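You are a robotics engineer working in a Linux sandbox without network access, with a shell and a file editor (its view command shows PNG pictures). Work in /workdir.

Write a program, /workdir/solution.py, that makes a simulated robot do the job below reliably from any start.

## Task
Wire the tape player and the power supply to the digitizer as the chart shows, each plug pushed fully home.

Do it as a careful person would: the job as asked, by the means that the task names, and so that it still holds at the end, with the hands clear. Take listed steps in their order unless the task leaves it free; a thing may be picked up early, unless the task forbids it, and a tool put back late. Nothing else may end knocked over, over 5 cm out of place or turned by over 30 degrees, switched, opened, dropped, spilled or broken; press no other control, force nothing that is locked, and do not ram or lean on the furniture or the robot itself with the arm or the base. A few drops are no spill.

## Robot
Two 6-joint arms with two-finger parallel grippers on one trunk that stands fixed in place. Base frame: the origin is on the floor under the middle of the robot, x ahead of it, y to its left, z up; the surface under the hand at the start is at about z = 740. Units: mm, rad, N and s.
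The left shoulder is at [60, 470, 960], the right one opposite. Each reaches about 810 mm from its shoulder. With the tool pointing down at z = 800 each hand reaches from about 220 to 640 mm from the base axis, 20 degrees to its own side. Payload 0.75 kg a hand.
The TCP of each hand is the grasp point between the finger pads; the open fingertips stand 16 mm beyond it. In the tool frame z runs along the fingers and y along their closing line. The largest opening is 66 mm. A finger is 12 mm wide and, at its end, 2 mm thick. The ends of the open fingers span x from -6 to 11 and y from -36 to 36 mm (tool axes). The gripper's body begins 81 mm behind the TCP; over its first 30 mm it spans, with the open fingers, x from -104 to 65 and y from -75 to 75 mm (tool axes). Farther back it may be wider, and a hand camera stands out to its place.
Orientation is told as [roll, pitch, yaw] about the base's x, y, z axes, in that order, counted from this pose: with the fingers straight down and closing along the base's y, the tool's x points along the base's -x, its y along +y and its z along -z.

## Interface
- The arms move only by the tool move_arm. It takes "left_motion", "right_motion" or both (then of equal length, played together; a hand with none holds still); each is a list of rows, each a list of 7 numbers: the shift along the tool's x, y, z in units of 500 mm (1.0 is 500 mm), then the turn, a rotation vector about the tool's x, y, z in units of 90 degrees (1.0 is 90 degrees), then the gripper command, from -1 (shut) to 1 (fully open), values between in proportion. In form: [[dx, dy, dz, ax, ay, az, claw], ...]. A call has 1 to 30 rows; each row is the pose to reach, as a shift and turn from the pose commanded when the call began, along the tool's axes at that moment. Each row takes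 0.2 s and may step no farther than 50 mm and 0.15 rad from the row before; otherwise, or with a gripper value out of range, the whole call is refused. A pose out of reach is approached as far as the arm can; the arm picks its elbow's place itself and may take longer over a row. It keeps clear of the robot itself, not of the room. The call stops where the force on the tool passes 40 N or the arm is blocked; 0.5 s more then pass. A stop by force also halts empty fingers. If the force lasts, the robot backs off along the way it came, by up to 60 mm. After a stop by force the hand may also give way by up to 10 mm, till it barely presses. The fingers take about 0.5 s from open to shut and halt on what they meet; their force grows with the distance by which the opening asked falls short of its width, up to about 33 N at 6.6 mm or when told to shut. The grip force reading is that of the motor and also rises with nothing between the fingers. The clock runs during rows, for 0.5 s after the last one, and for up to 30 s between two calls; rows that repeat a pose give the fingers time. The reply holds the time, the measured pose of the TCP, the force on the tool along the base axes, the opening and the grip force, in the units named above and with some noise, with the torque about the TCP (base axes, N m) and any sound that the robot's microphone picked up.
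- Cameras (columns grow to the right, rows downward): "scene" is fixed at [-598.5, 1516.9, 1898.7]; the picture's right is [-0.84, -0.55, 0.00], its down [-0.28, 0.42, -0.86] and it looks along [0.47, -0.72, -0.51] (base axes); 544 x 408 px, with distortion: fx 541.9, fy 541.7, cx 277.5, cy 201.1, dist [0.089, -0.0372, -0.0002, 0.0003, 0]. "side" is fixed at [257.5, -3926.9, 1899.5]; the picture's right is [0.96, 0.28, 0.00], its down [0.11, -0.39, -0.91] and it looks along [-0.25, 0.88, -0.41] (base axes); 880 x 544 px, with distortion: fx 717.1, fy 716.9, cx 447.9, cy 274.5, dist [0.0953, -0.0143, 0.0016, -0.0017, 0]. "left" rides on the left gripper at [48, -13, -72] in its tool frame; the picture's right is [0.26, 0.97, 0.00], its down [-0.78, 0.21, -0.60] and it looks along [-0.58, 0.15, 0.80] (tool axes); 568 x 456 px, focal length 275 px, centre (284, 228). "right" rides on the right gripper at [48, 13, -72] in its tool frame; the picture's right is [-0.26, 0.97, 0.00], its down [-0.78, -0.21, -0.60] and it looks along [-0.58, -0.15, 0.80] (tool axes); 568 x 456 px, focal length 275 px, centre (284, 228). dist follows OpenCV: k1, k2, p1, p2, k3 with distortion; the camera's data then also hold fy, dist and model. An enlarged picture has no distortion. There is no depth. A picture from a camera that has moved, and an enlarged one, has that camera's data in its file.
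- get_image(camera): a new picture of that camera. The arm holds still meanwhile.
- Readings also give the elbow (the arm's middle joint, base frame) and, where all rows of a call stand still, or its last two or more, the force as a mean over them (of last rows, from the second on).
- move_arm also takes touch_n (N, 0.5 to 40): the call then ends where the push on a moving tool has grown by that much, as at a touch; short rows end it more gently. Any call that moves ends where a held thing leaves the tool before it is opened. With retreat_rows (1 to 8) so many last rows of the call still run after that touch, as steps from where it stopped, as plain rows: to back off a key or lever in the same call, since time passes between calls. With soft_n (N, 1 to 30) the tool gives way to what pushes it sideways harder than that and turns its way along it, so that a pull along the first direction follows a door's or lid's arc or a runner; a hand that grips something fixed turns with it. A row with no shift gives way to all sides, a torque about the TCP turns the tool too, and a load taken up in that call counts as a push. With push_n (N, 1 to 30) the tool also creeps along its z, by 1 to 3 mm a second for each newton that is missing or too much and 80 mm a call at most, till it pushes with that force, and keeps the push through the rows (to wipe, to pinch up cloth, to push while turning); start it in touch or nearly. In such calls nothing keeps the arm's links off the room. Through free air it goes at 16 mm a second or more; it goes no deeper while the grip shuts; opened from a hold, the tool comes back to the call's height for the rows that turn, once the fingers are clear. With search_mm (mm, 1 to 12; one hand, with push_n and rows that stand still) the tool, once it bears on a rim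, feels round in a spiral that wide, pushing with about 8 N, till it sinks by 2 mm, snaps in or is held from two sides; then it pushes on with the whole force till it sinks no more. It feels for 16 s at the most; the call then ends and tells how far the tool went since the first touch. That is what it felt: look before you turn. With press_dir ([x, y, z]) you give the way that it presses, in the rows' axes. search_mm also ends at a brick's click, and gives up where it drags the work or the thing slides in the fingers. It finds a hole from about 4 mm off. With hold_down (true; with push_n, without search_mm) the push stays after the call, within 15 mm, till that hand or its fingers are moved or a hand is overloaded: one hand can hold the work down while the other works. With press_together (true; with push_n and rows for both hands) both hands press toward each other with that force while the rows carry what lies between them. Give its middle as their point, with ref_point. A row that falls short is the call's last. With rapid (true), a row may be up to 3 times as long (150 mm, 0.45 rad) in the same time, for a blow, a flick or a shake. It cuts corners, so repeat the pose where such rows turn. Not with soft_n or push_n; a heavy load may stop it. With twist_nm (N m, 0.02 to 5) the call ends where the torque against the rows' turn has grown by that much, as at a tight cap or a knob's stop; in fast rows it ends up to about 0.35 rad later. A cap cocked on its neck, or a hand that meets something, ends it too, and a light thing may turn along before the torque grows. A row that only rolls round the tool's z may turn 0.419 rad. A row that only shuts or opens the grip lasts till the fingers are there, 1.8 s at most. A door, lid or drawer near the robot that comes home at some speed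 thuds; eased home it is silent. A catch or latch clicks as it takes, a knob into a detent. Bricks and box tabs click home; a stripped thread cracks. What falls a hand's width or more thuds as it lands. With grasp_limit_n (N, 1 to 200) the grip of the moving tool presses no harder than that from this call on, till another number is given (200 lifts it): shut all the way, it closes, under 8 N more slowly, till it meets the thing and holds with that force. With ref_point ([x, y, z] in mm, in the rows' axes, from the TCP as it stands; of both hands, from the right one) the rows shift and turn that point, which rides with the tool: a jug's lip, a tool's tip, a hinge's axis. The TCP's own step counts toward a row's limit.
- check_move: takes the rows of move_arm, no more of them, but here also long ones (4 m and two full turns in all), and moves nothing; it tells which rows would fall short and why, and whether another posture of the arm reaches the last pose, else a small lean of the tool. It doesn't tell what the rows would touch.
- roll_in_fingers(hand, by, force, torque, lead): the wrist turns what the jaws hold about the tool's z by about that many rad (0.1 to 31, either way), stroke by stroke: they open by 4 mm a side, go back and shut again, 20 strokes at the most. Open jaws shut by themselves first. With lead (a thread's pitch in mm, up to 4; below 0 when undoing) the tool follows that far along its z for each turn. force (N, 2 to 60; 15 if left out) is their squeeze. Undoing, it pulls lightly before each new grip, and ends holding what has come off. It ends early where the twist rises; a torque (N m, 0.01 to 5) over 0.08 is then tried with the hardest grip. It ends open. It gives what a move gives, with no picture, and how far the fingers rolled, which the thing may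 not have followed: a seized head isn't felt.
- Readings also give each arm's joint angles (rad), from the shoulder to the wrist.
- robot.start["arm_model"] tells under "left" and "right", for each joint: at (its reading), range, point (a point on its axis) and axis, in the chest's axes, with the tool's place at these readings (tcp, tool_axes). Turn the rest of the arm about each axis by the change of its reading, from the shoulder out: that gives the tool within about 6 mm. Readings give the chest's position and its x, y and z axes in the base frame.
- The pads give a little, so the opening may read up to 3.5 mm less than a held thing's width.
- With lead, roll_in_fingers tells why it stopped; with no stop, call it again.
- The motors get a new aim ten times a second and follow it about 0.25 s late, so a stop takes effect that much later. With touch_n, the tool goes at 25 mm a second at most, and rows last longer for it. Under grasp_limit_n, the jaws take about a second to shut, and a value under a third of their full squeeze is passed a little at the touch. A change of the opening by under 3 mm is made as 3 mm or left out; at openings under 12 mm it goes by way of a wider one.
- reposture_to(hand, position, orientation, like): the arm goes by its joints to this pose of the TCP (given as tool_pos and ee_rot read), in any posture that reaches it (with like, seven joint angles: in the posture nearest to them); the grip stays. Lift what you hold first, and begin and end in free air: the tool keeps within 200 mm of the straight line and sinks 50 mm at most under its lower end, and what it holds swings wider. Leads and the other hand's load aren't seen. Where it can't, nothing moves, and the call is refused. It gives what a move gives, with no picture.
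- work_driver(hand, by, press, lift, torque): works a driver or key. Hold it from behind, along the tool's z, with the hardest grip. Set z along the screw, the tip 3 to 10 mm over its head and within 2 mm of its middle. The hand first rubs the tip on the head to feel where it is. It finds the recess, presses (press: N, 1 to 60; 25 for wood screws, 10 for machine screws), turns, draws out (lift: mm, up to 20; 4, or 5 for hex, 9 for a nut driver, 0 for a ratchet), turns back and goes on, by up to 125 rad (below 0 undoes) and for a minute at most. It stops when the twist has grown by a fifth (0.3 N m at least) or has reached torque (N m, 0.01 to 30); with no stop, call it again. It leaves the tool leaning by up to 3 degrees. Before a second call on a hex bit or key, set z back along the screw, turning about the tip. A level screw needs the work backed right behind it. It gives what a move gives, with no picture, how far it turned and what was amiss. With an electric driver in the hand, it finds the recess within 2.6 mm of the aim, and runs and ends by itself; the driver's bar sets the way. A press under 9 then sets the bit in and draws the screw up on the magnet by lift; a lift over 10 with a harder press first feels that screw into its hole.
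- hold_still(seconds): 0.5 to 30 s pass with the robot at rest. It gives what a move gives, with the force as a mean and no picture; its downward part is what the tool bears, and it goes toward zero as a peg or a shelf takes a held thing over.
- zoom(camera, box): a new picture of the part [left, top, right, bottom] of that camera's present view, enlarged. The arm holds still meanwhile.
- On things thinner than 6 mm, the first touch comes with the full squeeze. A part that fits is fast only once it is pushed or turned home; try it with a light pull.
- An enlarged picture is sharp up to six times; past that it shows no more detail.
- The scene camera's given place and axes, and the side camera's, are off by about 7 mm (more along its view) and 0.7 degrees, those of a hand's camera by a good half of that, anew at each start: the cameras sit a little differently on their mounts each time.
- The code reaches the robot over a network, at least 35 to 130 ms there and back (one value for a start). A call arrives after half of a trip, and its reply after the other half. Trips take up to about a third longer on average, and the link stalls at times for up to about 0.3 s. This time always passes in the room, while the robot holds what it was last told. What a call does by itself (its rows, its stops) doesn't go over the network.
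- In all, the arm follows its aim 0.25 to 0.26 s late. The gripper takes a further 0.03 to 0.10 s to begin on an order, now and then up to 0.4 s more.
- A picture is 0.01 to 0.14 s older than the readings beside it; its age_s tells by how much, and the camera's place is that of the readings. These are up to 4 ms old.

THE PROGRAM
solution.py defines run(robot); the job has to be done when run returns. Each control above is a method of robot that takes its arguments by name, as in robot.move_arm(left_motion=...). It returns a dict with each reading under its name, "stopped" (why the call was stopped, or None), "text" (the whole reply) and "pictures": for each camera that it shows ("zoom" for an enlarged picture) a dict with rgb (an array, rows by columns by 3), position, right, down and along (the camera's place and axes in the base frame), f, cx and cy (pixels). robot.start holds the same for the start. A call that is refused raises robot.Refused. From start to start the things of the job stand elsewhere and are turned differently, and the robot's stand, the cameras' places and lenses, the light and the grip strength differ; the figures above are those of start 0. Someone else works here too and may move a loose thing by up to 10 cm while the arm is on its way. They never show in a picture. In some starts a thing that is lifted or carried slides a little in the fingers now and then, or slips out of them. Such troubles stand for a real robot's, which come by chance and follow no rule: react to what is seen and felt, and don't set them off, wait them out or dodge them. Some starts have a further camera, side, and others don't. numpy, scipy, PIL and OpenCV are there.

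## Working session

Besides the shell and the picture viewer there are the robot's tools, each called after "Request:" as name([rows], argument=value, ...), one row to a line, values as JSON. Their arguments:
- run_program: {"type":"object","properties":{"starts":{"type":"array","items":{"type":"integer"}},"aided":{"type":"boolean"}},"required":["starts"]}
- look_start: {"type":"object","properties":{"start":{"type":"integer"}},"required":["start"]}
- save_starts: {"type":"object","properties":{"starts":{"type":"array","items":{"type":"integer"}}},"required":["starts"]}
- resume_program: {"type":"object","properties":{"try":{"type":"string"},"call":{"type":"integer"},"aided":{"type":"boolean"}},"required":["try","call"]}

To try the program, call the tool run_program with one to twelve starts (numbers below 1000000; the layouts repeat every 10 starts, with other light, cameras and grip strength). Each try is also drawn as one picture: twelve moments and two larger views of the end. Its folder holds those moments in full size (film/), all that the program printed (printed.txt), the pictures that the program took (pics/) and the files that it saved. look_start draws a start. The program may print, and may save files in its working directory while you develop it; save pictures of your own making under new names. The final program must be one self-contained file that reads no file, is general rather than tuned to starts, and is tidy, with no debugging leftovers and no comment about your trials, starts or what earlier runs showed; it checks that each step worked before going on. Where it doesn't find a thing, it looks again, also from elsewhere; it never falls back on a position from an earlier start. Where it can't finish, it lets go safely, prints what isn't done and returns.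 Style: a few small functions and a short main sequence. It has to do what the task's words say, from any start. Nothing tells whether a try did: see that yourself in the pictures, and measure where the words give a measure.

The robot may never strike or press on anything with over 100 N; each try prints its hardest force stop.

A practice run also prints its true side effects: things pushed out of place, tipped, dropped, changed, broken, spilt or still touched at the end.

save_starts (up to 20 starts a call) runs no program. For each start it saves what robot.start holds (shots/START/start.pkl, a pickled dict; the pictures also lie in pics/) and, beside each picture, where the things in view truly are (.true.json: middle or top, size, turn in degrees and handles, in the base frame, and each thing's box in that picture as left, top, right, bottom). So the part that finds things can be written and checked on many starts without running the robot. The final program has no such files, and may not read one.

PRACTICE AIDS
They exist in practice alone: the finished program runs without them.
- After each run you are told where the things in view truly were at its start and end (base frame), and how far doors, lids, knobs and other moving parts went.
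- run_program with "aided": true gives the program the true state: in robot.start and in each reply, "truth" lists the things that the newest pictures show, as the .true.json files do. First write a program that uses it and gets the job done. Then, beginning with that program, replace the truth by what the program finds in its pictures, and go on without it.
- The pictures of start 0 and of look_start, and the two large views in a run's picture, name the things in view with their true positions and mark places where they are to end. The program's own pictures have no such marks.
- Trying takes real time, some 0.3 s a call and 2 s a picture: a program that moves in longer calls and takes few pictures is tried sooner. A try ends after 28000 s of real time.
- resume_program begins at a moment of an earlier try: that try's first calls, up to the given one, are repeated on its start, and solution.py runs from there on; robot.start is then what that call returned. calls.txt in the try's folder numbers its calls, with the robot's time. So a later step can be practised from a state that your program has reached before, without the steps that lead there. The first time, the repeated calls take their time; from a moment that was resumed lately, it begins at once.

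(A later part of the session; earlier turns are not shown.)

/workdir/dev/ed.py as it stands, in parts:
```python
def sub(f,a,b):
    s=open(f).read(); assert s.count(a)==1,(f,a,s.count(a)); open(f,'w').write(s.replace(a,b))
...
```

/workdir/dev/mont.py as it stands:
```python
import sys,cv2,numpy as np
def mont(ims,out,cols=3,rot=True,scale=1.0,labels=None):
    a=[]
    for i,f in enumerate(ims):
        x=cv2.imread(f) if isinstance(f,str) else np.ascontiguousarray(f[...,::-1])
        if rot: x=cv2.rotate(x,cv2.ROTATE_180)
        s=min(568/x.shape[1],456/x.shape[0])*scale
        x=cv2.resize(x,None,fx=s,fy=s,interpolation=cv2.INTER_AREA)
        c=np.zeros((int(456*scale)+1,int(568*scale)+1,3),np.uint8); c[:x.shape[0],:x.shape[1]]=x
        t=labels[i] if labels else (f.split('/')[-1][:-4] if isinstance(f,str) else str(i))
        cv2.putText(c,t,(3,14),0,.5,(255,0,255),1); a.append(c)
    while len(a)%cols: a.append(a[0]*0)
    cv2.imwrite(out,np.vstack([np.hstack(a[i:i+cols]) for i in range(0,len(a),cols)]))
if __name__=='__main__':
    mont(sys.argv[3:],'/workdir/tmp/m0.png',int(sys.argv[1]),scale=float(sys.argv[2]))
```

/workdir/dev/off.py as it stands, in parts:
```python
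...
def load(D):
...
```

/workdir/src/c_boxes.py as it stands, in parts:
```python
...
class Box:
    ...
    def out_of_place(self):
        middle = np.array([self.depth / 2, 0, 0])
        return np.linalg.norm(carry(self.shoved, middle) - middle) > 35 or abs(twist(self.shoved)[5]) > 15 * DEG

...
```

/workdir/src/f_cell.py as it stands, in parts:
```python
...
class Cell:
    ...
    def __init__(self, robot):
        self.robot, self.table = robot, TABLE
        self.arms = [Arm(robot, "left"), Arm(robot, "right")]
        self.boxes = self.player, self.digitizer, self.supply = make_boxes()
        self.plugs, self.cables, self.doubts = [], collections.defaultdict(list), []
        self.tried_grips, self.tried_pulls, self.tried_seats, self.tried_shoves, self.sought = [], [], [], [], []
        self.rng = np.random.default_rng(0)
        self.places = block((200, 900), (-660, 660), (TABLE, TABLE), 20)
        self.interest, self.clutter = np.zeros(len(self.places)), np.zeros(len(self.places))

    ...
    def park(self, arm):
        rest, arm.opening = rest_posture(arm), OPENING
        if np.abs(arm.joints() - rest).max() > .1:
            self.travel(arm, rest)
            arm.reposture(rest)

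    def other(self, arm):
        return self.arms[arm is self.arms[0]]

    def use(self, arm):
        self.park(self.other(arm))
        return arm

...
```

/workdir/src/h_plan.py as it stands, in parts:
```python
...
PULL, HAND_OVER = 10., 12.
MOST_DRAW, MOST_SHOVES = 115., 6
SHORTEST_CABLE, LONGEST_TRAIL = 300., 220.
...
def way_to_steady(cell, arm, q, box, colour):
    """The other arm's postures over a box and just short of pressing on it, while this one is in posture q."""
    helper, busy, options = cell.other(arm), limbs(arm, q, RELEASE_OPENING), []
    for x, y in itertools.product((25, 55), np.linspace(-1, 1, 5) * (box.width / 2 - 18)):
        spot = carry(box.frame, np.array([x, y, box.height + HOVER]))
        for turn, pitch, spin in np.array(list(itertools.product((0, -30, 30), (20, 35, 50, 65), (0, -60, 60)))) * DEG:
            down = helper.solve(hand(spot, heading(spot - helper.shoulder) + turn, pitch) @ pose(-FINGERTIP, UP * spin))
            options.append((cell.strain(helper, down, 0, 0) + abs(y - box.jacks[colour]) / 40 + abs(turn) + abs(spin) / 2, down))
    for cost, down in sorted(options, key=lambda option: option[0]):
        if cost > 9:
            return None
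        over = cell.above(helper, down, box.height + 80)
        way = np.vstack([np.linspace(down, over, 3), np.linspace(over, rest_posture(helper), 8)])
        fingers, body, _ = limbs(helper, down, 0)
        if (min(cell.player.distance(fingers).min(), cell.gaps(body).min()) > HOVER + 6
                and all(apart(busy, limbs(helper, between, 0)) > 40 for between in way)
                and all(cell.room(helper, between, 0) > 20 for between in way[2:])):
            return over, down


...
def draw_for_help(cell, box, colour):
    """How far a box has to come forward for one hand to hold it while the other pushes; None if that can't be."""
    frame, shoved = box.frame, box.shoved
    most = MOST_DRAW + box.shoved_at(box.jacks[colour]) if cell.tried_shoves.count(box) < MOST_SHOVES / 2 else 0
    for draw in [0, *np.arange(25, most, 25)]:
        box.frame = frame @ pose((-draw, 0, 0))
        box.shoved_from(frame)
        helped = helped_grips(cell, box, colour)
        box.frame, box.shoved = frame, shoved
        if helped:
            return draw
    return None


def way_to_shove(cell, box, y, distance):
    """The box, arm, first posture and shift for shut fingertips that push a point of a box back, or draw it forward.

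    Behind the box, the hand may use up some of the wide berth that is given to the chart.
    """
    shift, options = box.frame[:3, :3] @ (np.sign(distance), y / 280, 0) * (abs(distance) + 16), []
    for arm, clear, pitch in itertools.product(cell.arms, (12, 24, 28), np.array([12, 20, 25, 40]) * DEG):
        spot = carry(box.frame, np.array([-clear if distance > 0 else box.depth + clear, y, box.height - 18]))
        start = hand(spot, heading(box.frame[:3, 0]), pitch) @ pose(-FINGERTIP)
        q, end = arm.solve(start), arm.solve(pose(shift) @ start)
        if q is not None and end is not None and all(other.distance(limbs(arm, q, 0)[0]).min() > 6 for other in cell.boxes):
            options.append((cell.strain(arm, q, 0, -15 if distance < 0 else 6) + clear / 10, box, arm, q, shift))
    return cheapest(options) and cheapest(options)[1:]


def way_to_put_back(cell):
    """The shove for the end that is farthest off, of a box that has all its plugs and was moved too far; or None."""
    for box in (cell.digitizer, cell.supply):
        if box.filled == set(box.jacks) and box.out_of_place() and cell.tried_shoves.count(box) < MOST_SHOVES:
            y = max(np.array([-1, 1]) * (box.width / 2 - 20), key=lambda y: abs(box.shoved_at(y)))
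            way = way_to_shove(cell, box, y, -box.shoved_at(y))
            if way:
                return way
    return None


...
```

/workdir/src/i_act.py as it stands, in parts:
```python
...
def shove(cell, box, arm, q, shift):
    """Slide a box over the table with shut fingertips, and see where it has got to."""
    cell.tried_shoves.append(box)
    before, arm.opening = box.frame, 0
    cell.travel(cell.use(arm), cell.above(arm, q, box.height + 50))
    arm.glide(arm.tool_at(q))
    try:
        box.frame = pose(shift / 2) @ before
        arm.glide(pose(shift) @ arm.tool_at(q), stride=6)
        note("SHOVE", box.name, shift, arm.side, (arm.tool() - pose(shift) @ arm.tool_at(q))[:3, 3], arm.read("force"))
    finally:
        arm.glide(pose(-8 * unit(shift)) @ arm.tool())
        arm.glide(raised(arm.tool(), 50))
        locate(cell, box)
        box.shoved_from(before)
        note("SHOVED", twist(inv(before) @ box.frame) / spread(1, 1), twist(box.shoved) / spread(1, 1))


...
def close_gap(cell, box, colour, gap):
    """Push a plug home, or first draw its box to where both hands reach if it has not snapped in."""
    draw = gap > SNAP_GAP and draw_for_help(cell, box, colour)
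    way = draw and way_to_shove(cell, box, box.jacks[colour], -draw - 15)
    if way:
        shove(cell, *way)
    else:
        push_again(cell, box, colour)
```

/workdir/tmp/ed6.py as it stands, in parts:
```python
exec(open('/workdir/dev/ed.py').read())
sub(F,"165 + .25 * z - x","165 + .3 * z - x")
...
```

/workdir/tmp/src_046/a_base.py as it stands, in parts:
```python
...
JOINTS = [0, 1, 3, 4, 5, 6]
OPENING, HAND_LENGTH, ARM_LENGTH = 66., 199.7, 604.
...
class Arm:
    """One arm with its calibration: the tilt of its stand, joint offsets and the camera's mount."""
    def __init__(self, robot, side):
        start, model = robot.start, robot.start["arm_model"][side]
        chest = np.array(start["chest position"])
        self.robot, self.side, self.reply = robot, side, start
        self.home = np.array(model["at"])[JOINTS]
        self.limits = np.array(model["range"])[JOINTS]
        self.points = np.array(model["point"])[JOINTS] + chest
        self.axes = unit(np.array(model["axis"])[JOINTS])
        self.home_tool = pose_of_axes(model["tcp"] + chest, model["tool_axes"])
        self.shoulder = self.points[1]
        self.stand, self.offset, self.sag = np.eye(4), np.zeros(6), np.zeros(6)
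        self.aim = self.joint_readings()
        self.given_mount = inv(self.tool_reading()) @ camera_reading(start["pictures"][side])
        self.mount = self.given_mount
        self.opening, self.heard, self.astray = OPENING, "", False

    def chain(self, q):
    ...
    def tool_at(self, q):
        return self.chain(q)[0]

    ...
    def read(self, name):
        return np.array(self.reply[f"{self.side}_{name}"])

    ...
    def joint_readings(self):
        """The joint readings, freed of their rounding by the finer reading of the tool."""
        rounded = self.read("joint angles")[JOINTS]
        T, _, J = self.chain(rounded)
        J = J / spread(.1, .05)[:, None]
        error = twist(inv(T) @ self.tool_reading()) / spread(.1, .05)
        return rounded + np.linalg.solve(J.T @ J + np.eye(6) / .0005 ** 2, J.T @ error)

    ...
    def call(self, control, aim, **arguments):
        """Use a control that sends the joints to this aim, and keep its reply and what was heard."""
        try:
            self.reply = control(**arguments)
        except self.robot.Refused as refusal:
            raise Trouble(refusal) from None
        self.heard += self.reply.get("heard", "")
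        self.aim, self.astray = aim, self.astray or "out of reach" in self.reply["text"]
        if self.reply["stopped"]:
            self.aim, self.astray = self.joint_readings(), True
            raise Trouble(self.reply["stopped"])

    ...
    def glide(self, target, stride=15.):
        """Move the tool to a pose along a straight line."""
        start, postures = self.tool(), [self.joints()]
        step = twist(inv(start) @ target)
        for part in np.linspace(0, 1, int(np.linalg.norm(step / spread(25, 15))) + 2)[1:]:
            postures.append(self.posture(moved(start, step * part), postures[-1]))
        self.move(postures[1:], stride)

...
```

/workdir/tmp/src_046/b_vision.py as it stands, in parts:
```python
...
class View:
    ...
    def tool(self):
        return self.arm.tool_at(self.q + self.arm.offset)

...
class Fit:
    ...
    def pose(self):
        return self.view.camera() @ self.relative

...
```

Request:
run_program(starts=[8,18,28,38,48,58], aided=true)

```text
start 8: the program ran to its end; ended at 607 s after 354 calls; force stops 1, the hardest at 40 N; side effects: none; picture: runs/048_start8/film.png
truly, at the start (base frame, mm): yellow lead middle [447.0, -150.0, 743.0]; yellow plug middle [570.0, 25.0, 746.0], turned -35.0 degrees; yellow plug middle [323.0, -325.0, 746.0], turned 144.0 degrees; white lead middle [449.0, 35.0, 744.0]; white plug middle [588.0, 235.0, 746.0], turned -36.0 degrees; white plug middle [300.0, -156.0, 746.0], turned 136.0 degrees; red lead middle [409.0, -26.0, 743.0]; red plug middle [588.0, 179.0, 746.0], turned 157.0 degrees; red plug middle [205.0, -219.0, 746.0], turned -40.0 degrees; black lead middle [384.0, -175.0, 743.0]; black plug middle [508.0, -29.0, 746.0], turned 137.0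 degrees; black plug middle [260.0, -321.0, 746.0], turned 129.0 degrees; digitizer middle [492.0, -325.0, 777.0], turned -141.0 degrees; power supply middle [349.0, -464.0, 777.0], turned -134.0 degrees; wiring chart middle [573.0, -569.0, 882.0], turned -134.0 degrees
truly, at the end (base frame, mm): yellow lead middle [403.0, -98.0, 752.0]; yellow plug middle [540.0, -8.0, 747.0], turned -83.0 degrees; yellow plug middle [467.0, -188.0, 785.0], turned -130.0 degrees; white lead middle [448.0, 37.0, 744.0]; white plug middle [589.0, 235.0, 747.0], turned -30.0 degrees; white plug middle [292.0, -149.0, 747.0], turned 131.0 degrees; red lead middle [409.0, -26.0, 743.0]; red plug middle [588.0, 179.0, 746.0], turned 157.0 degrees; red plug middle [205.0, -219.0, 746.0], turned -40.0 degrees; black lead middle [313.0, -208.0, 758.0]; black plug middle [365.0, -303.0, 785.0], turned 49.0 degrees; black plug middle [205.0, -276.0, 747.0], turned 152.0 degrees; digitizer middle [482.0, -298.0, 777.0], turned -130.0 degrees; power supply middle [349.0, -464.0, 777.0], turned -134.0 degrees; tape player middle [771.0, -120.0, 785.0], turned -139.0 degrees; wiring chart middle [573.0, -569.0, 882.0], turned -134.0 degrees
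cut short

start 18: the program ran to its end; ended at 431 s after 262 calls; force stops 0; side effects: none; picture: runs/048_start18/film.png
truly, at the start (base frame, mm): yellow lead middle [447.0, -150.0, 743.0]; yellow plug middle [570.0, 25.0, 746.0], turned -35.0 degrees; yellow plug middle [323.0, -325.0, 746.0], turned 144.0 degrees; white lead middle [449.0, 35.0, 744.0]; white plug middle [588.0, 235.0, 746.0], turned -36.0 degrees; white plug middle [300.0, -156.0, 746.0], turned 136.0 degrees; red lead middle [409.0, -26.0, 743.0]; red plug middle [588.0, 179.0, 746.0], turned 157.0 degrees; red plug middle [205.0, -219.0, 746.0], turned -40.0 degrees; black lead middle [384.0, -175.0, 743.0]; black plug middle [508.0, -29.0, 746.0], turned 137.0 degrees; black plug middle [260.0, -321.0, 746.0], turned 129.0 degrees; digitizer middle [492.0, -325.0, 777.0], turned -141.0 degrees; power supply middle [349.0, -464.0, 777.0], turned -134.0 degrees; wiring chart middle [573.0, -569.0, 882.0], turned -134.0 degrees
truly, at the end (base frame, mm): yellow lead middle [413.0, -99.0, 754.0]; yellow plug middle [545.0, 0.0, 747.0], turned -77.0 degrees; yellow plug middle [481.0, -190.0, 785.0], turned -134.0 degrees; white lead middle [449.0, 35.0, 744.0]; white plug middle [589.0, 235.0, 747.0], turned -30.0 degrees; white plug middle [301.0, -157.0, 747.0], turned 119.0 degrees; red lead middle [409.0, -26.0, 743.0]; red plug middle [588.0, 179.0, 747.0], turned 155.0 degrees; red plug middle [205.0, -219.0, 747.0], turned -32.0 degrees; black lead middle [322.0, -215.0, 759.0]; black plug middle [373.0, -299.0, 785.0], turned -145.0 degrees; black plug middle [235.0, -310.0, 747.0], turned 162.0 degrees; digitizer middle [489.0, -300.0, 777.0],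 turned -134.0 degrees; tape player middle [771.0, -120.0, 785.0], turned -139.0 degrees; power supply middle [349.0, -464.0, 777.0], turned -134.0 degrees; wiring chart middle [573.0, -569.0, 882.0], turned -134.0 degrees
cut short

start 28: the program ran to its end; ended at 372 s after 216 calls; force stops 0; side effects: none; picture: runs/048_start28/film.png
truly, at the start (base frame, mm): yellow lead middle [447.0, -150.0, 743.0]; yellow plug middle [570.0, 25.0, 746.0], turned -35.0 degrees; yellow plug middle [323.0, -325.0, 746.0], turned 144.0 degrees; white lead middle [449.0, 35.0, 744.0]; white plug middle [588.0, 235.0, 746.0], turned -36.0 degrees; white plug middle [300.0, -156.0, 746.0], turned 136.0 degrees; red lead middle [409.0, -26.0, 743.0]; red plug middle [588.0, 179.0, 746.0], turned 157.0 degrees; red plug middle [205.0, -219.0, 746.0], turned -40.0 degrees; black lead middle [384.0, -175.0, 743.0]; black plug middle [508.0, -29.0, 746.0], turned 137.0 degrees; black plug middle [260.0, -321.0, 746.0], turned 129.0 degrees; digitizer middle [492.0, -325.0, 777.0], turned -141.0 degrees; power supply middle [349.0, -464.0, 777.0], turned -134.0 degrees
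truly, at the end (base frame, mm): yellow lead middle [435.0, -132.0, 743.0]; yellow plug middle [573.0, 28.0, 747.0], turned -28.0 degrees; yellow plug middle [299.0, -293.0, 747.0], turned 147.0 degrees; white lead middle [449.0, 35.0, 744.0]; white plug middle [588.0, 235.0, 746.0], turned -36.0 degrees; white plug middle [300.0, -156.0, 746.0], turned 136.0 degrees; red lead middle [408.0, -26.0, 743.0]; red plug middle [588.0, 180.0, 747.0], turned 138.0 degrees; red plug middle [204.0, -218.0, 747.0], turned 138.0 degrees; black lead middle [264.0, -230.0, 760.0]; black plug middle [355.0, -293.0, 785.0], turned 32.0 degrees; black plug middle [240.0, -355.0, 747.0], turned -158.0 degrees; digitizer middle [468.0, -319.0, 777.0], turned -147.0 degrees; power supply middle [349.0, -464.0, 777.0], turned -134.0 degrees; wiring chart middle [573.0, -569.0, 882.0], turned -134.0 degrees
cut short

start 38: the program ran to its end; ended at 338 s after 201 calls; force stops 0; side effects: none; picture: runs/048_start38/film.png
truly, at the start (base frame, mm): yellow lead middle [447.0, -150.0, 743.0]; yellow plug middle [570.0, 25.0, 746.0], turned -35.0 degrees; yellow plug middle [323.0, -325.0, 746.0], turned 144.0 degrees; white lead middle [449.0, 35.0, 744.0]; white plug middle [588.0, 235.0, 746.0], turned -36.0 degrees; white plug middle [300.0, -156.0, 746.0], turned 136.0 degrees; red lead middle [409.0, -26.0, 743.0]; red plug middle [588.0, 179.0, 746.0], turned 157.0 degrees; red plug middle [205.0, -219.0, 746.0], turned -40.0 degrees; black lead middle [384.0, -175.0, 743.0]; black plug middle [508.0, -29.0, 746.0], turned 137.0 degrees; black plug middle [260.0, -321.0, 746.0], turned 129.0 degrees; digitizer middle [492.0, -325.0, 777.0],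 turned -141.0 degrees; power supply middle [349.0, -464.0, 777.0], turned -134.0 degrees; wiring chart middle [573.0, -569.0, 882.0], turned -134.0 degrees
truly, at the end (base frame, mm): yellow lead middle [435.0, -131.0, 743.0]; yellow plug middle [573.0, 29.0, 747.0], turned -27.0 degrees; yellow plug middle [299.0, -291.0, 747.0], turned 148.0 degrees; white lead middle [449.0, 35.0, 744.0]; white plug middle [588.0, 235.0, 746.0], turned -36.0 degrees; white plug middle [300.0, -156.0, 746.0], turned 136.0 degrees; red lead middle [408.0, -26.0, 743.0]; red plug middle [588.0, 180.0, 747.0], turned -13.0 degrees; red plug middle [203.0, -218.0, 747.0], turned 140.0 degrees; black lead middle [264.0, -231.0, 759.0]; black plug middle [355.0, -293.0, 785.0], turned 29.0 degrees; black plug middle [243.0, -357.0, 747.0], turned -156.0 degrees; digitizer middle [468.0, -319.0, 777.0], turned -146.0 degrees; power supply middle [349.0, -464.0, 777.0], turned -134.0 degrees; wiring chart middle [573.0, -569.0, 882.0], turned -134.0 degrees
cut short

start 48: the program ran to its end; ended at 682 s after 501 calls; force stops 1, the hardest at 40 N; side effects: none; picture: runs/048_start48/film.png
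truly, at the start (base frame, mm): yellow lead middle [447.0, -150.0, 743.0]; yellow plug middle [570.0, 25.0, 746.0], turned -35.0 degrees; yellow plug middle [323.0, -325.0, 746.0], turned 144.0 degrees; white lead middle [449.0, 35.0, 744.0]; white plug middle [588.0, 236.0, 746.0], turned -36.0 degrees; white plug middle [300.0, -156.0, 746.0], turned 136.0 degrees; red lead middle [409.0, -26.0, 743.0]; red plug middle [588.0, 180.0, 746.0], turned 157.0 degrees; red plug middle [206.0, -219.0, 746.0], turned -40.0 degrees; black lead middle [384.0, -175.0, 743.0]; black plug middle [508.0, -29.0, 746.0], turned 137.0 degrees; black plug middle [260.0, -321.0, 746.0], turned 129.0 degrees; digitizer middle [492.0, -324.0, 777.0], turned -141.0 degrees; power supply middle [349.0, -464.0, 777.0], turned -134.0 degrees
truly, at the end (base frame, mm): yellow lead middle [432.0, -128.0, 743.0]; yellow plug middle [573.0, 28.0, 747.0], turned 31.0 degrees; yellow plug middle [293.0, -284.0, 747.0], turned 147.0 degrees; white lead middle [529.0, -14.0, 754.0]; white plug middle [575.0, 220.0, 747.0], turned -16.0 degrees; white plug middle [527.0, -250.0, 785.0], turned 164.0 degrees; red lead middle [406.0, -25.0, 743.0]; red plug middle [588.0, 180.0, 747.0], turned 148.0 degrees; red plug middle [204.0, -217.0, 747.0], turned 97.0 degrees; black lead middle [462.0, -99.0, 759.0]; black plug middle [425.0, -213.0, 785.0], turned -31.0 degrees; black plug middle [330.0, -40.0, 747.0], turned 92.0 degrees; digitizer middle [473.0, -318.0, 777.0], turned 161.0 degrees; tape player middle [771.0, -120.0, 785.0], turned -139.0 degrees; power supply middle [349.0, -464.0, 777.0], turned -134.0 degrees; wiring chart middle [573.0, -569.0, 882.0], turned -134.0 degrees
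cut short

start 58: the program ran to its end; ended at 527 s after 294 calls; force stops 1, the hardest at 40 N; side effects: none; picture: runs/048_start58/film.png
truly, at the start (base frame, mm): yellow lead middle [447.0, -150.0, 743.0]; yellow plug middle [570.0, 25.0, 746.0], turned -35.0 degrees; yellow plug middle [323.0, -325.0, 746.0], turned 144.0 degrees; white lead middle [449.0, 35.0, 744.0]; white plug middle [588.0, 236.0, 746.0], turned -36.0 degrees; white plug middle [300.0, -156.0, 746.0], turned 136.0 degrees; red lead middle [409.0, -26.0, 743.0]; red plug middle [588.0, 180.0, 746.0], turned 157.0 degrees; red plug middle [206.0, -219.0, 746.0], turned -40.0 degrees; black lead middle [384.0, -175.0, 743.0]; black plug middle [508.0, -29.0, 746.0], turned 137.0 degrees; black plug middle [260.0, -321.0, 746.0], turned 129.0 degrees; digitizer middle [492.0, -324.0, 777.0], turned -141.0 degrees; power supply middle [349.0, -464.0, 777.0], turned -134.0 degrees
truly, at the end (base frame, mm): yellow lead middle [388.0, -117.0, 754.0]; yellow plug middle [535.0, -7.0, 747.0], turned -58.0 degrees; yellow plug middle [418.0, -181.0, 785.0], turned -109.0 degrees; white lead middle [449.0, 36.0, 744.0]; white plug middle [586.0, 237.0, 747.0], turned -37.0 degrees; white plug middle [297.0, -153.0, 747.0], turned 133.0 degrees; red lead middle [409.0, -26.0, 743.0]; red plug middle [588.0, 180.0, 747.0], turned 153.0 degrees; red plug middle [205.0, -219.0, 747.0], turned -24.0 degrees; black lead middle [291.0, -230.0, 761.0]; black plug middle [347.0, -317.0, 785.0], turned -148.0 degrees; black plug middle [235.0, -326.0, 747.0], turned 176.0 degrees; digitizer middle [458.0, -284.0, 777.0], turned -117.0 degrees; power supply middle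 [349.0, -464.0, 777.0], turned -134.0 degrees; tape player middle [771.0, -120.0, 785.0], turned -139.0 degrees; wiring chart middle [573.0, -569.0, 882.0], turned -134.0 degrees
cut short
```

```bash
cd /workdir; python3 dev/st2.py 048;  grep "SHOVE \|!!" runs/048_*/notes.txt | cut -c1-200
```

```text
18: |88J bdR +F14s2 |144J ydR -F7s6 |195SHOVED [-31.4 -18.3 0. 0. 0. 16.2] [-26.7 -16.1 0. 0. 0. 15.3] |204SHOVED [-16.3 -6. 0. 0. 0. 6.8] [-40.8 -26.2 0. 0. 0. 22.1] |206A ydL H -F11s0 j20 j24* 0.6=0.7(F9s-0) |260SHOVED [ 30.4 18.9 0. 0. 0. -14.8] [-19. 3.7 0. 0. 0. 7.9]
     gaps db -0.1 dy 5.45>5.65>5.36>5.6>0.21>0.06 | cut short
28: |103J bdR -F9s1 |153SHOVED [-48.1 31.7 0. 0. 0. -26.5] [-47.8 30.8 0. 0. 0. -26.3] |155A bdL H +F17s0 |214SHOVED [ 42.3 -23.3 0. 0. 0. 21. ] [-20. -8.2 0. 0. 0. -5.2]
     gaps db 5.75>6.04>5.31>-0.1>-0.0 | cut short
38: |94J bdR -F9s4 |146SHOVED [-50. 31.7 0. 0. 0. -27. ] [-48.4 28.1 0. 0. 0. -25.7] |148A bdL H -F7s0 j20 j24* |199SHOVED [ 42.2 -21.2 0. 0. 0. 20.8] [-19.3 -9.3 0. 0. 0. -5.4]
     gaps db 4.27>5.13>5.22>-0.1>-0.2 | cut short
48: |92J bdR -F16s11 |165SHOVED [-49.7 31.8 0. 0. 0. -27.3] [-44. 26. 0. 0. 0. -24.3] |174SHOVED [-21.5 10.9 0. 0. 0. -9.7] [-59.1 44.8 0. 0. 0. -34. ] |176A bdL H -F13s-0 j20* 0.3=-0.9(F16s0) |234J wdR -F13s22 |320SHOVED [-36.3 -17. 0. 0. 0. 10.9] [-74.4 55.7 0. 0. 0. -31. ] !stopped in row 24 (right ha |322A wdR -F11s17 -F11s15 -F12s26 |426A wdR -F10s14 +F12s6 1.2=0.7(F12s10)
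     gaps db 5.83>5.94>5.97>6.0>0.23 dw 4.67>4.73>4.75>4.73>4.76 | cut short
58: |100J bdR +F12s-0 |156J ydR -F9s1 |206SHOVED [-32.6 -18.4 0. 0. 0. 16.6] [-31.3 -18.3 0. 0. 0. 16.7] |215SHOVED [-17.4 -7.7 0. 0. 0. 7.7] [-45.7 -30.7 0. 0. 0. 24.4] |217A ydL H -F5s1 j20* !stopped in row 1 (left hand |268SHOVED [-0.6 0.6 0. 0. 0. -0. ] [-45.9 -29.5 0. 0. 0. 24.7] |276SHOVED [ 0.1 0.2 0. 0. 0. -0.1] [-45.9 -29.3 0. 0. 0. 24.6] |284SHOVED [-0.1 -0.2 0. 0. 0. -0.1] [-45.9 -29.5 0. 0. 0. 24.5] |292SHOVED [-0.2 0.2 0. 0. 0. 0.1] [-46.2 -29.4 0. 0. 0. 24.7]
     gaps db -0.2 dy 5.03>4.98>4.98>5.11>0.03>0.04 | cut short
8: |98PULLb |143J bdR +F15s2 |207J ydR -F9s-0 |250SHOVED [-32.4 -19.4 0. 0. 0. 16.9] [-30.7 -20.6 0. 0. 0. 17.3] |259SHOVED [-17.4 -7.5 0. 0. 0. 7.4] [-45.1 -32.9 0. 0. 0. 24.8] |261A ydL H -F4s0 j20 j24 j27 !stopped in row 6 (left hand |300A ydL H -F10s1 j20 j24* |352SHOVED [ 28.2 16. 0. 0. 0. -13.9] [-24.2 -4.1 0. 0. 0. 11.6]
     gaps db -0.0 dy 5.26>5.26>5.04>5.45>5.8>5.77>0.13>-0.2 | cut short
runs/048_start18/notes.txt:[191] SHOVE digitizer [-42.2 101.3 0. ] right [ 16.2 -31.5 10. ] [ -2.2 -17.3 8.8]
runs/048_start18/notes.txt:[200] SHOVE digitizer [-36.7 44.8 0. ] right [ 13. -16.1 9.5] [16.9 -2.3 -1.7]
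runs/048_start18/notes.txt:[256] SHOVE digitizer [ 98.9 -15.9 0. ] right [-11. 15.3 0. ] [-15.5 -3.1 4.6]
runs/048_start28/notes.txt:[149] SHOVE digitizer [-111.2 78.7 0. ] right [12.7 -9.2 11.6] [16.1 -8.8 6.6]
runs/048_start28/notes.txt:[210] SHOVE digitizer [ -14.9 -113.5 0. ] right [-0.5 9.2 1.7] [ 1.5 14.3 -2.1]
runs/048_start38/notes.txt:[142] SHOVE digitizer [-112.3 77.1 0. ] right [11.7 -8.3 10.4] [15.3 -8.2 5.9]
runs/048_start38/notes.txt:[195] SHOVE digitizer [ -14. -113.8 0. ] right [-0.2 9.5 1.9] [ 1.5 13.7 -1.8]
runs/048_start48/notes.txt:[161] SHOVE digitizer [-114.9 73.2 0. ] right [10.1 -7.2 10. ] [14.8 -6.7 4.8]
runs/048_start48/notes.txt:[170] SHOVE digitizer [-29.3 50.4 0. ] right [ 4.2 -10.3 3.5] [ 8.4 -6.3 -4. ]
runs/048_start48/notes.txt:[315] !! move_arm stopped in row 24 (right hand): the force on the tool passed its limit at 40 N (the readings are from after the stop); the commanded pose is now the measur
runs/048_start58/notes.txt:[202] SHOVE digitizer [-43.9 100.6 0. ] right [ 16. -30.9 8.7] [ 9.4 -13.1 7.7]
runs/048_start58/notes.txt:[211] SHOVE digitizer [-37.7 44.1 0. ] right [ 11.1 -13.3 8.9] [11.1 -3.7 0.3]
runs/048_start58/notes.txt:[249] !! move_arm stopped in row 1 (left hand): the force on the tool passed its limit at 40 N (the readings are from after the stop); the commanded pose is now the measured
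runs/048_start58/notes.txt:[264] SHOVE digitizer [108.5 -13.4 0. ] right [12.2 5.5 34.6] [-6.2 -5.6 0.9]
runs/048_start58/notes.txt:[272] SHOVE digitizer [109.3 -13.5 0. ] right [ 8.8 5.5 26. ] [-6.9 -6.7 2. ]
runs/048_start58/notes.txt:[280] SHOVE digitizer [109. -13.7 0. ] right [ 9.5 6.3 25.9] [-7. -6.9 2.2]
runs/048_start58/notes.txt:[288] SHOVE digitizer [109. -13.9 0. ] right [ 8.9 4.5 25.3] [-6.4 -5.6 2.5]
runs/048_start8/notes.txt:[246] SHOVE digitizer [-45.1 100.1 0. ] right [ 15.9 -30.3 9.3] [ 1.2 -16.2 8. ]
runs/048_start8/notes.txt:[255] SHOVE digitizer [-38.5 43.4 0. ] right [ 11.9 -13.8 8.4] [17.3 -0.3 -0.6]
runs/048_start8/notes.txt:[289] !! move_arm stopped in row 6 (left hand): the force on the tool passed its limit at 40 N (the readings are from after the stop); the commanded pose is now the measured 
runs/048_start8/notes.txt:[348] SHOVE digitizer [107.4 -12.5 0. ] right [-6.3 12.1 1.3] [-8.1 -0.3 3.7]
```

```bash
cd /workdir; cat > tmp/ed7.py <<'E'
exec(open('/workdir/dev/ed.py').read())
sub(A,'''        self.opening, self.heard, self.astray = OPENING, "", False
''','''        self.opening, self.heard, self.astray, self.other = OPENING, "", False, None
''')
sub(A,'''        """Use a control that sends the joints to this aim, and keep its reply and what was heard."""
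''','''        """Use a control that sends the joints to this aim, and keep its reply and what was heard.

        A stop makes both arms aim at where they are.
        """
''')
sub(A,'''            self.aim, self.astray = self.joint_readings(), True
''','''            self.other.reply = self.reply
            for arm in (self, self.other):
                arm.aim, arm.astray = arm.joint_readings(), True
''')
sub(F,'''        self.arms = [Arm(robot, "left"), Arm(robot, "right")]
''','''        self.arms = left, right = Arm(robot, "left"), Arm(robot, "right")
        left.other, right.other = right, left
''')
sub(F,'''    def other(self, arm):
        return self.arms[arm is self.arms[0]]

''','')
sub(F,"self.park(self.other(arm))","self.park(arm.other)")
sub(H,"cell.other(arm)","arm.other"); sub(I,"cell.other(arm)","arm.other")
sub(H,"MOST_DRAW, MOST_SHOVES = 115., 6","MOST_DRAW, MOST_SHOVES = 110., 12")
sub(H,"if cell.tried_shoves.count(box) < MOST_SHOVES / 2 else 0","if cell.tried_shoves.count(box) < MOST_SHOVES - 3 else 0")
sub(H,"(abs(distance) + 16), []","(abs(distance) + 9), []")
sub(H,"of a box that has all its plugs and was moved too far; or None.","of a box that the robot has moved too far; or None.")
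sub(H,"if box.filled == set(box.jacks) and box.out_of_place() and","if box.out_of_place() and")
sub(I,'''        arm.glide(pose(shift) @ arm.tool_at(q), stride=6)
''','''        arm.glide(end, stride=6)
        arm.glide(pose(np.clip((end - arm.tool())[:3, 3], -25, 25) * (1, 1, 0)) @ end, stride=6)
''')
sub(I,"    before, arm.opening = box.frame, 0\n","    before, end, arm.opening = box.frame, pose(shift) @ arm.tool_at(q), 0\n")
sub(I,"-draw - 15)","-min(draw + 20, 100))")
E
python3 tmp/ed7.py; grep -n "cell.other\|self.other(" src/*.py; cp -r src tmp/src_049dev; grep -n "note(\|trace\|misses" src/*.py | cut -c1-150; ls runs/048_start8; cat src/b_vision.py
```

```text
src/c_boxes.py:131:        note("find", self.name, fit.count, fit.quality, self.painted(view, fit.pose())[0], twist(inv(self.frame) @ fit.pose()) / sp
src/c_boxes.py:188:        H, g, misses = np.diag(play ** -2), -state / play ** 2, []
src/c_boxes.py:199:            misses.append(np.linalg.norm(error))
src/c_boxes.py:207:    return table, np.array(misses)
src/f_cell.py:107:            note("RESYNC", (arm.joints() - q) * 1000)
src/f_cell.py:191:    cell.table, misses = calibrate(cell.arms, sightings, cell.table)
src/f_cell.py:194:    cell.table, misses = calibrate(cell.arms, sightings, cell.table)
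src/f_cell.py:195:    note("calibration", len(sightings), np.median(misses), misses.max(), cell.table)
src/g_survey.py:37:        if found: note("saw", colour, [(p.middle()[:2].round(), round(heading(p.frame[:3, 0]) / DEG), "crowded" * int(p.crowded) + 
src/g_survey.py:87:            note("gap: box unclear", jack.count, jack.quality, fit=jack)
src/g_survey.py:94:        note("gap", box.name, colour, jack.count, jack.quality, fit.count, fit.quality, twist(inv(jack.pose()) @ fit.pose()) / spre
src/g_survey.py:96:            note("GAP", box.name, colour, -depth_in(jack.pose(), fit.pose()[:3, 3], view.camera()))
src/i_act.py:25:    note("descended", miss, carry(arm.tool(), PAD) - carry(target, PAD), quiet=miss < 1.5)
src/i_act.py:44:    note("held", view.width, fit.count, fit.quality, twist(inv(view.tool() @ held) @ fit.pose()) / spread(1, 1), fit=fit, quiet=fit.qu
src/i_act.py:66:    note("pick", way.opening, way.roll / DEG, fresh[0].frame[2, 0], quiet=way.opening < 25 and not way.roll and not fresh[0].frame[2, 
src/i_act.py:77:    note("laying down", place, heading((arm.tool_at(q) @ held)[:3, 0]) / DEG)
src/i_act.py:98:            note("drag held back", part)
src/i_act.py:111:    note("PULL", end.colour, end.middle(), arm.side, frame[:3, 3], grip.opening, shift)
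src/i_act.py:114:    note("pinch", width)
src/i_act.py:120:    note("pulled", arm.read("grip_width"))
src/i_act.py:134:        note("SHOVE", box.name, shift, arm.side, (arm.tool() - pose(shift) @ arm.tool_at(q))[:3, 3], arm.read("force"))
src/i_act.py:140:        note("SHOVED", twist(inv(before) @ box.frame) / spread(1, 1), twist(box.shoved) / spread(1, 1))
src/i_act.py:197:        note("tip", carry(inv(fit.pose()) @ view.tool() @ held, self.point), fit.count, fit.quality, (twist(inv(self.jack) @ fit.pose
src/i_act.py:280:        start, seen, trace, leaning = self.jack, self.tip(), [], self.box.gives_way(self.plug.colour)
src/i_act.py:288:            trace.append("\n   F%.1f %s d%.1f e%s" % (push, side - (0, lean), self.tip()[0], self.slant(seen[1:])[0]))
src/i_act.py:289:            trace[-1] += " R%.0f" % (self.arm.read("force") @ -self.jack[:3, 0])
src/i_act.py:296:                trace[-1] += " SEEN %s ang %s box %s" % (seen, np.degrees((inv(self.jack) @ self.arm.tool() @ self.held)[1:3, 0]), (t
src/i_act.py:305:        note("push", push, fine, self.tip()[0], self.snapped() or self.gap < TIGHT_GAP, *trace)
src/i_act.py:312:        note("jab", push, self.tip(), aside, self.gap)
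src/i_act.py:326:        note("FINISHED", self.gap, self.slid(), before, push)
src/i_act.py:347:        note("steady", helper.side, carry(helper.tool(), FINGERTIP) - carry(helper.tool_at(down), FINGERTIP) + HOVER * UP, helper.rea
src/i_act.py:417:    note("JOB", plug.colour, plug.middle(), arm.side, pitch / DEG, goal is not None and cell.next_box(plug.colour).name)
src/i_act.py:422:            note("roll", way.roll / DEG)
src/i_act.py:435:    note("AGAIN", colour, box.name, arm.side)
src/z_main.py:53:    note("STEP", step.__name__, cost)
src/z_main.py:99:            note("TROUBLE", trouble)
calls.txt
film
film.png
fits.pkl
log.pkl
notes.txt
pics
printed.txt
solution.py


# ---------------------------------------------------------------- pictures

# Sections of a finger in the tool frame: z, least and most x, least and most y outward from its pad.
FINGER = [(15, -2, 8.3, .5, 2), (-30, -18, 15, 4.7, 25), (-42, -23, 21, 5.7, 36), (-62, -30, 24, 7, 40)]
FINGER_PIECES = np.array([[(x, y, z) for z, *sides in pair for x in sides[:2] for y in sides[2:]]
                          for pair in zip(FINGER, FINGER[1:])])


class View:
    """A picture of a hand camera with the joint readings at which it was taken."""

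    def __init__(self, arm, picture):
        self.arm, self.rgb, self.f = arm, picture["rgb"], picture["f"]
        self.centre = np.array([picture["cx"], picture["cy"]]) - .5
        self.size = np.array(self.rgb.shape[1::-1])
        self.width = float(arm.read("grip_width"))
        self.q = arm.joint_readings()
        q = arm.solve(arm.stand @ camera_reading(picture) @ inv(arm.given_mount), self.q)
        if q is not None and np.abs(q - self.q).max() > .004:
            self.q = q
        lab = cv2.cvtColor(self.rgb.astype(np.float32) / 255, cv2.COLOR_RGB2Lab)
        self.lab = cv2.GaussianBlur(lab, (0, 0), .8)
        self.clear = self.finger_free((-1, 1), 1.5)

    def tool(self):
        return self.arm.tool_at(self.q + self.arm.offset)

    def camera(self):
        return self.tool() @ self.arm.mount

    def pixels(self, points):
        """Pixels of points that are given in the camera's frame."""
        return np.clip(self.centre + self.f * points[..., :2] / np.maximum(points[..., 2:], 1.), -2e4, 2e4)

    def project(self, points):
        return self.pixels(carry(inv(self.camera()), points))

    def on_level(self, pixels, z):
        """Where the rays through these pixels meet the height z."""
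        camera = self.camera()
        rays = np.insert((pixels - self.centre) / self.f, 2, 1, axis=-1) @ camera[:3, :3].T
        return camera[:3, 3] + rays * (camera[2, 3] - z) / np.maximum(-rays[..., 2:], 1e-3)

    def cover(self, solids):
        """Mask of what these convex solids hide."""
        mask = np.zeros(self.rgb.shape[:2], np.uint8)
        for points in solids:
            cv2.fillConvexPoly(mask, cv2.convexHull(self.project(points).astype(np.int32)), 1)
        return mask

    def finger_free(self, sides, margin):
        """Mask of what shows past the fingers on these sides, with a margin in mm."""
        fingers = [carry(self.tool(), (piece + (0, self.width / 2, 0)) * (1, side, 1))
                   for piece in FINGER_PIECES for side in sides]
        distance = cv2.distanceTransform(1 - self.cover(fingers), cv2.DIST_L2, 3)
        return (distance > margin * self.f / 90).astype(np.uint8)

    def hide(self, solids):
        """Leave out what lies behind these solids."""
        self.clear = self.clear * (1 - cv2.dilate(self.cover(solids), np.ones((5, 5))))
        return self


def sample(image, pixels, how=cv2.INTER_LINEAR):
    """Values of an image at these pixels; zero outside of it."""
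    grid = pixels.reshape(len(pixels), -1, 2).astype(np.float32)
    return cv2.remap(image, grid, None, how).reshape(pixels.shape[:-1] + image.shape[2:])


def find_edges(view, pixels, normals, reach):
    """For each pixel, how far along its normal the best edge lies, and how steep that is."""
    steps = np.arange(-np.ceil(reach) - 1, np.ceil(reach) + 1.1, .5)
    beside = np.array([-1.2, 0, 1.2])[:, None] * (normals[:, None, ::-1] * (1, -1))
    grid = (pixels[:, None] + steps[:, None] * normals[:, None])[:, :, None] + beside[:, None]
    profile = sample(view.lab, np.clip(grid, 0, view.size - 1)).mean(axis=2)
    slope = np.linalg.norm(profile[:, 2:] - profile[:, :-2], axis=2)
    peak = (slope[:, 1:-1] >= slope[:, :-2]) & (slope[:, 1:-1] >= slope[:, 2:])
    k = np.argmax(np.sqrt(slope[:, 1:-1]) * peak * np.exp(-(steps[2:-2] / reach) ** 2), axis=1)
    left, top, right = (slope[np.arange(len(k)), k + i] for i in range(3))
    fine = np.clip(.25 * (right - left) / np.maximum(2 * top - left - right, 1e-6), -.25, .25)
    return steps[k + 2] + fine, top * peak.any(axis=1)


class Fit:
    """The pose of a thing in a view, from the edges of its outline.

    outline(eye) gives the edge points that show from there, with their directions and how
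    true each is (mm). The pose stays near the guess by the standard deviations in play.
    """

    def __init__(self, view, outline, guess, play, reach, clear=None):
        clear = view.clear if clear is None else clear
        first = inv(view.camera()) @ guess
        self.view, self.relative = view, first
        self.info, self.count, self.quality = np.zeros((6, 6)), 0, 0.
        blur = max(1., view.f / 500)
        for width in np.geomspace(max(reach, 2 * blur), 2 * blur, 7).tolist() + [2 * blur] * 2:
            points, tangents, slack = outline(inv(self.relative)[:3, 3])
            seen = carry(self.relative, points)
            keep = (seen[:, 2] > 30) & (np.abs(view.pixels(seen) - view.size / 2) < view.size / 2 - 4).all(axis=1)
            if keep.sum() > 5:
                keep &= sample(clear, view.pixels(seen), cv2.INTER_NEAREST) > 0
            if keep.sum() <= 5:
                self.info, self.count, self.quality = np.zeros((6, 6)), 0, 0.
                return
            points, tangents, slack, seen = points[keep], tangents[keep], slack[keep], seen[keep]
            pixels, scale = view.pixels(seen), view.f / seen[:, 2]
            along = unit(view.pixels(carry(self.relative, points + .1 * tangents)) - pixels)
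            normals = along[:, ::-1] * (1, -1)
            offset, steep = find_edges(view, pixels, normals, width)
            push = np.c_[normals, -(normals * seen[:, :2]).sum(axis=1) / seen[:, 2]] * scale[:, None]
            push = push @ self.relative[:3, :3]
            J = np.hstack([push, np.cross(points, push)])
            noise = np.hypot(.4 * blur, slack * scale)
            step, tolerance = np.zeros(6), np.maximum(noise, width / 4)
            pull = twist(inv(self.relative) @ first) / play ** 2
            for _ in range(4):
                miss = (offset - J @ step) / tolerance
                weight = np.clip(steep - 1, 0, 3) / 3 / (1 + miss ** 2) ** 2 / noise ** 2
                self.info = J.T @ (J * weight[:, None])
                step = np.linalg.solve(self.info + np.diag(play ** -2.), J.T @ (weight * offset) + pull)
            self.relative = moved(self.relative, step)
            self.good = (np.abs(offset - J @ step) < 1.6 * noise) & (steep > 1.5)
            self.points, self.count, self.quality = points, int(self.good.sum()), self.good.mean()

    def pose(self):
        return self.view.camera() @ self.relative

    def whitener(self, floor):
        """W such that W @ twist is the error in standard deviations, with at least this floor."""
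        info = self.info - self.info @ np.linalg.solve(self.info + np.diag(floor ** -2.), self.info)
        values, vectors = np.linalg.eigh(info * np.outer(floor, floor))
        return np.sqrt(np.maximum(values, 0))[:, None] * vectors.T / floor


def tints(rgb):
    """How red, yellow and blue each pixel is, whatever its brightness."""
    r, g, b = np.moveaxis(rgb.astype(np.float32), -1, 0)
    total = r + g + b + 30
    return {"red": (r - np.maximum(g, b)) / total, "yellow": (np.minimum(r, g) - b) / total,
            "blue": (b - r) / total}
```

```bash
cd /workdir; python3 - <<'E'
exec(open('/workdir/dev/off.py').read())
for D,a,b in (('runs/048_start58',226,262),('runs/048_start8',284,302)):
    log=pickle.load(open(D+'/log.pkl','rb'))
    for i in range(a,b):
        n,k,o,st=log[i]
        if n in('zoom','get_image'): continue
        aim=log[i+1][3]['arms'][1][2]; q=np.array(o['right_joint angles'])[JOINTS]
        if 'right_motion' in k or k.get('hand')=='right' or o.get('stopped'): print(i,n,list(k)[0],(1000*(q-aim)).round(),o.get('stopped') and o['text'][:400])
E
```

```text
234 move_arm right_motion [-5.  9.  9.  2.  3. -1.] None
235 move_arm right_motion [-4.  9. -9. -6. 15.  9.] None
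236 move_arm right_motion [ -4. -16.  -1.  -0.   9.  -1.] None
237 move_arm right_motion [ -1. -40. -16.   7.  -6.   4.] None
249 move_arm left_motion [  1. -40. -13.   4. -13.   7.] clock: 408.5
left_tool_pos: [424.6, -160.0, 791.5]
left_ee_rot: [-0.663, -0.571, -0.003]
left_force: [1.3, -3.4, 4.4]
left_ft_torque: [0.19, 0.15, 0.17]
left_grip_width: 11.3
left_finger_force: 25.1
left_joint angles: [1.066, 1.147, 0.0, 0.782, -0.195, 0.377, 1.011]
left_elbow: [204.0, 209.0, 1029.0]
right_tool_pos: [463.1, -235.1, 831.8]
right_ee_rot: [-0.005, -0.337, 1.07]
right_force: [-2.1, -1
250 move_arm right_motion [ -0. -20.  -0.  -4. -20.   9.] None
251 move_arm right_motion [-39. -64.  25.  45. -24. -30.] None
259 move_arm right_motion [ -2. -53.  -1. -25.  -4.  18.] None
261 move_arm right_motion [ -4. -40. -25. -39.  21.  31.] None
289 move_arm left_motion [  0. -44. -15.   7.  -5.   3.] clock: 483.5
left_tool_pos: [420.7, -161.2, 787.3]
left_ee_rot: [-0.674, -0.578, -0.009]
left_force: [-6.5, 13.4, 6.2]
left_ft_torque: [-0.2, -0.21, 0.04]
left_grip_width: 11.5
left_finger_force: 27.3
left_joint angles: [1.07, 1.145, 0.0, 0.805, -0.201, 0.342, 1.011]
left_elbow: [203.1, 209.1, 1029.0]
right_tool_pos: [462.3, -236.1, 831.9]
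right_ee_rot: [0.0, -0.333, 1.072]
right_force: [2.1, 0.5,
290 move_arm right_motion [ -1. -26.   7.   9. -18.  -3.] None
291 move_arm right_motion [-42. -42.   8.  47. -24. -34.] None
299 move_arm right_motion [  1. -53.  -5. -24.   7.  19.] None
301 move_arm right_motion [-52. -44.  15.  42. -30. -35.] None
```

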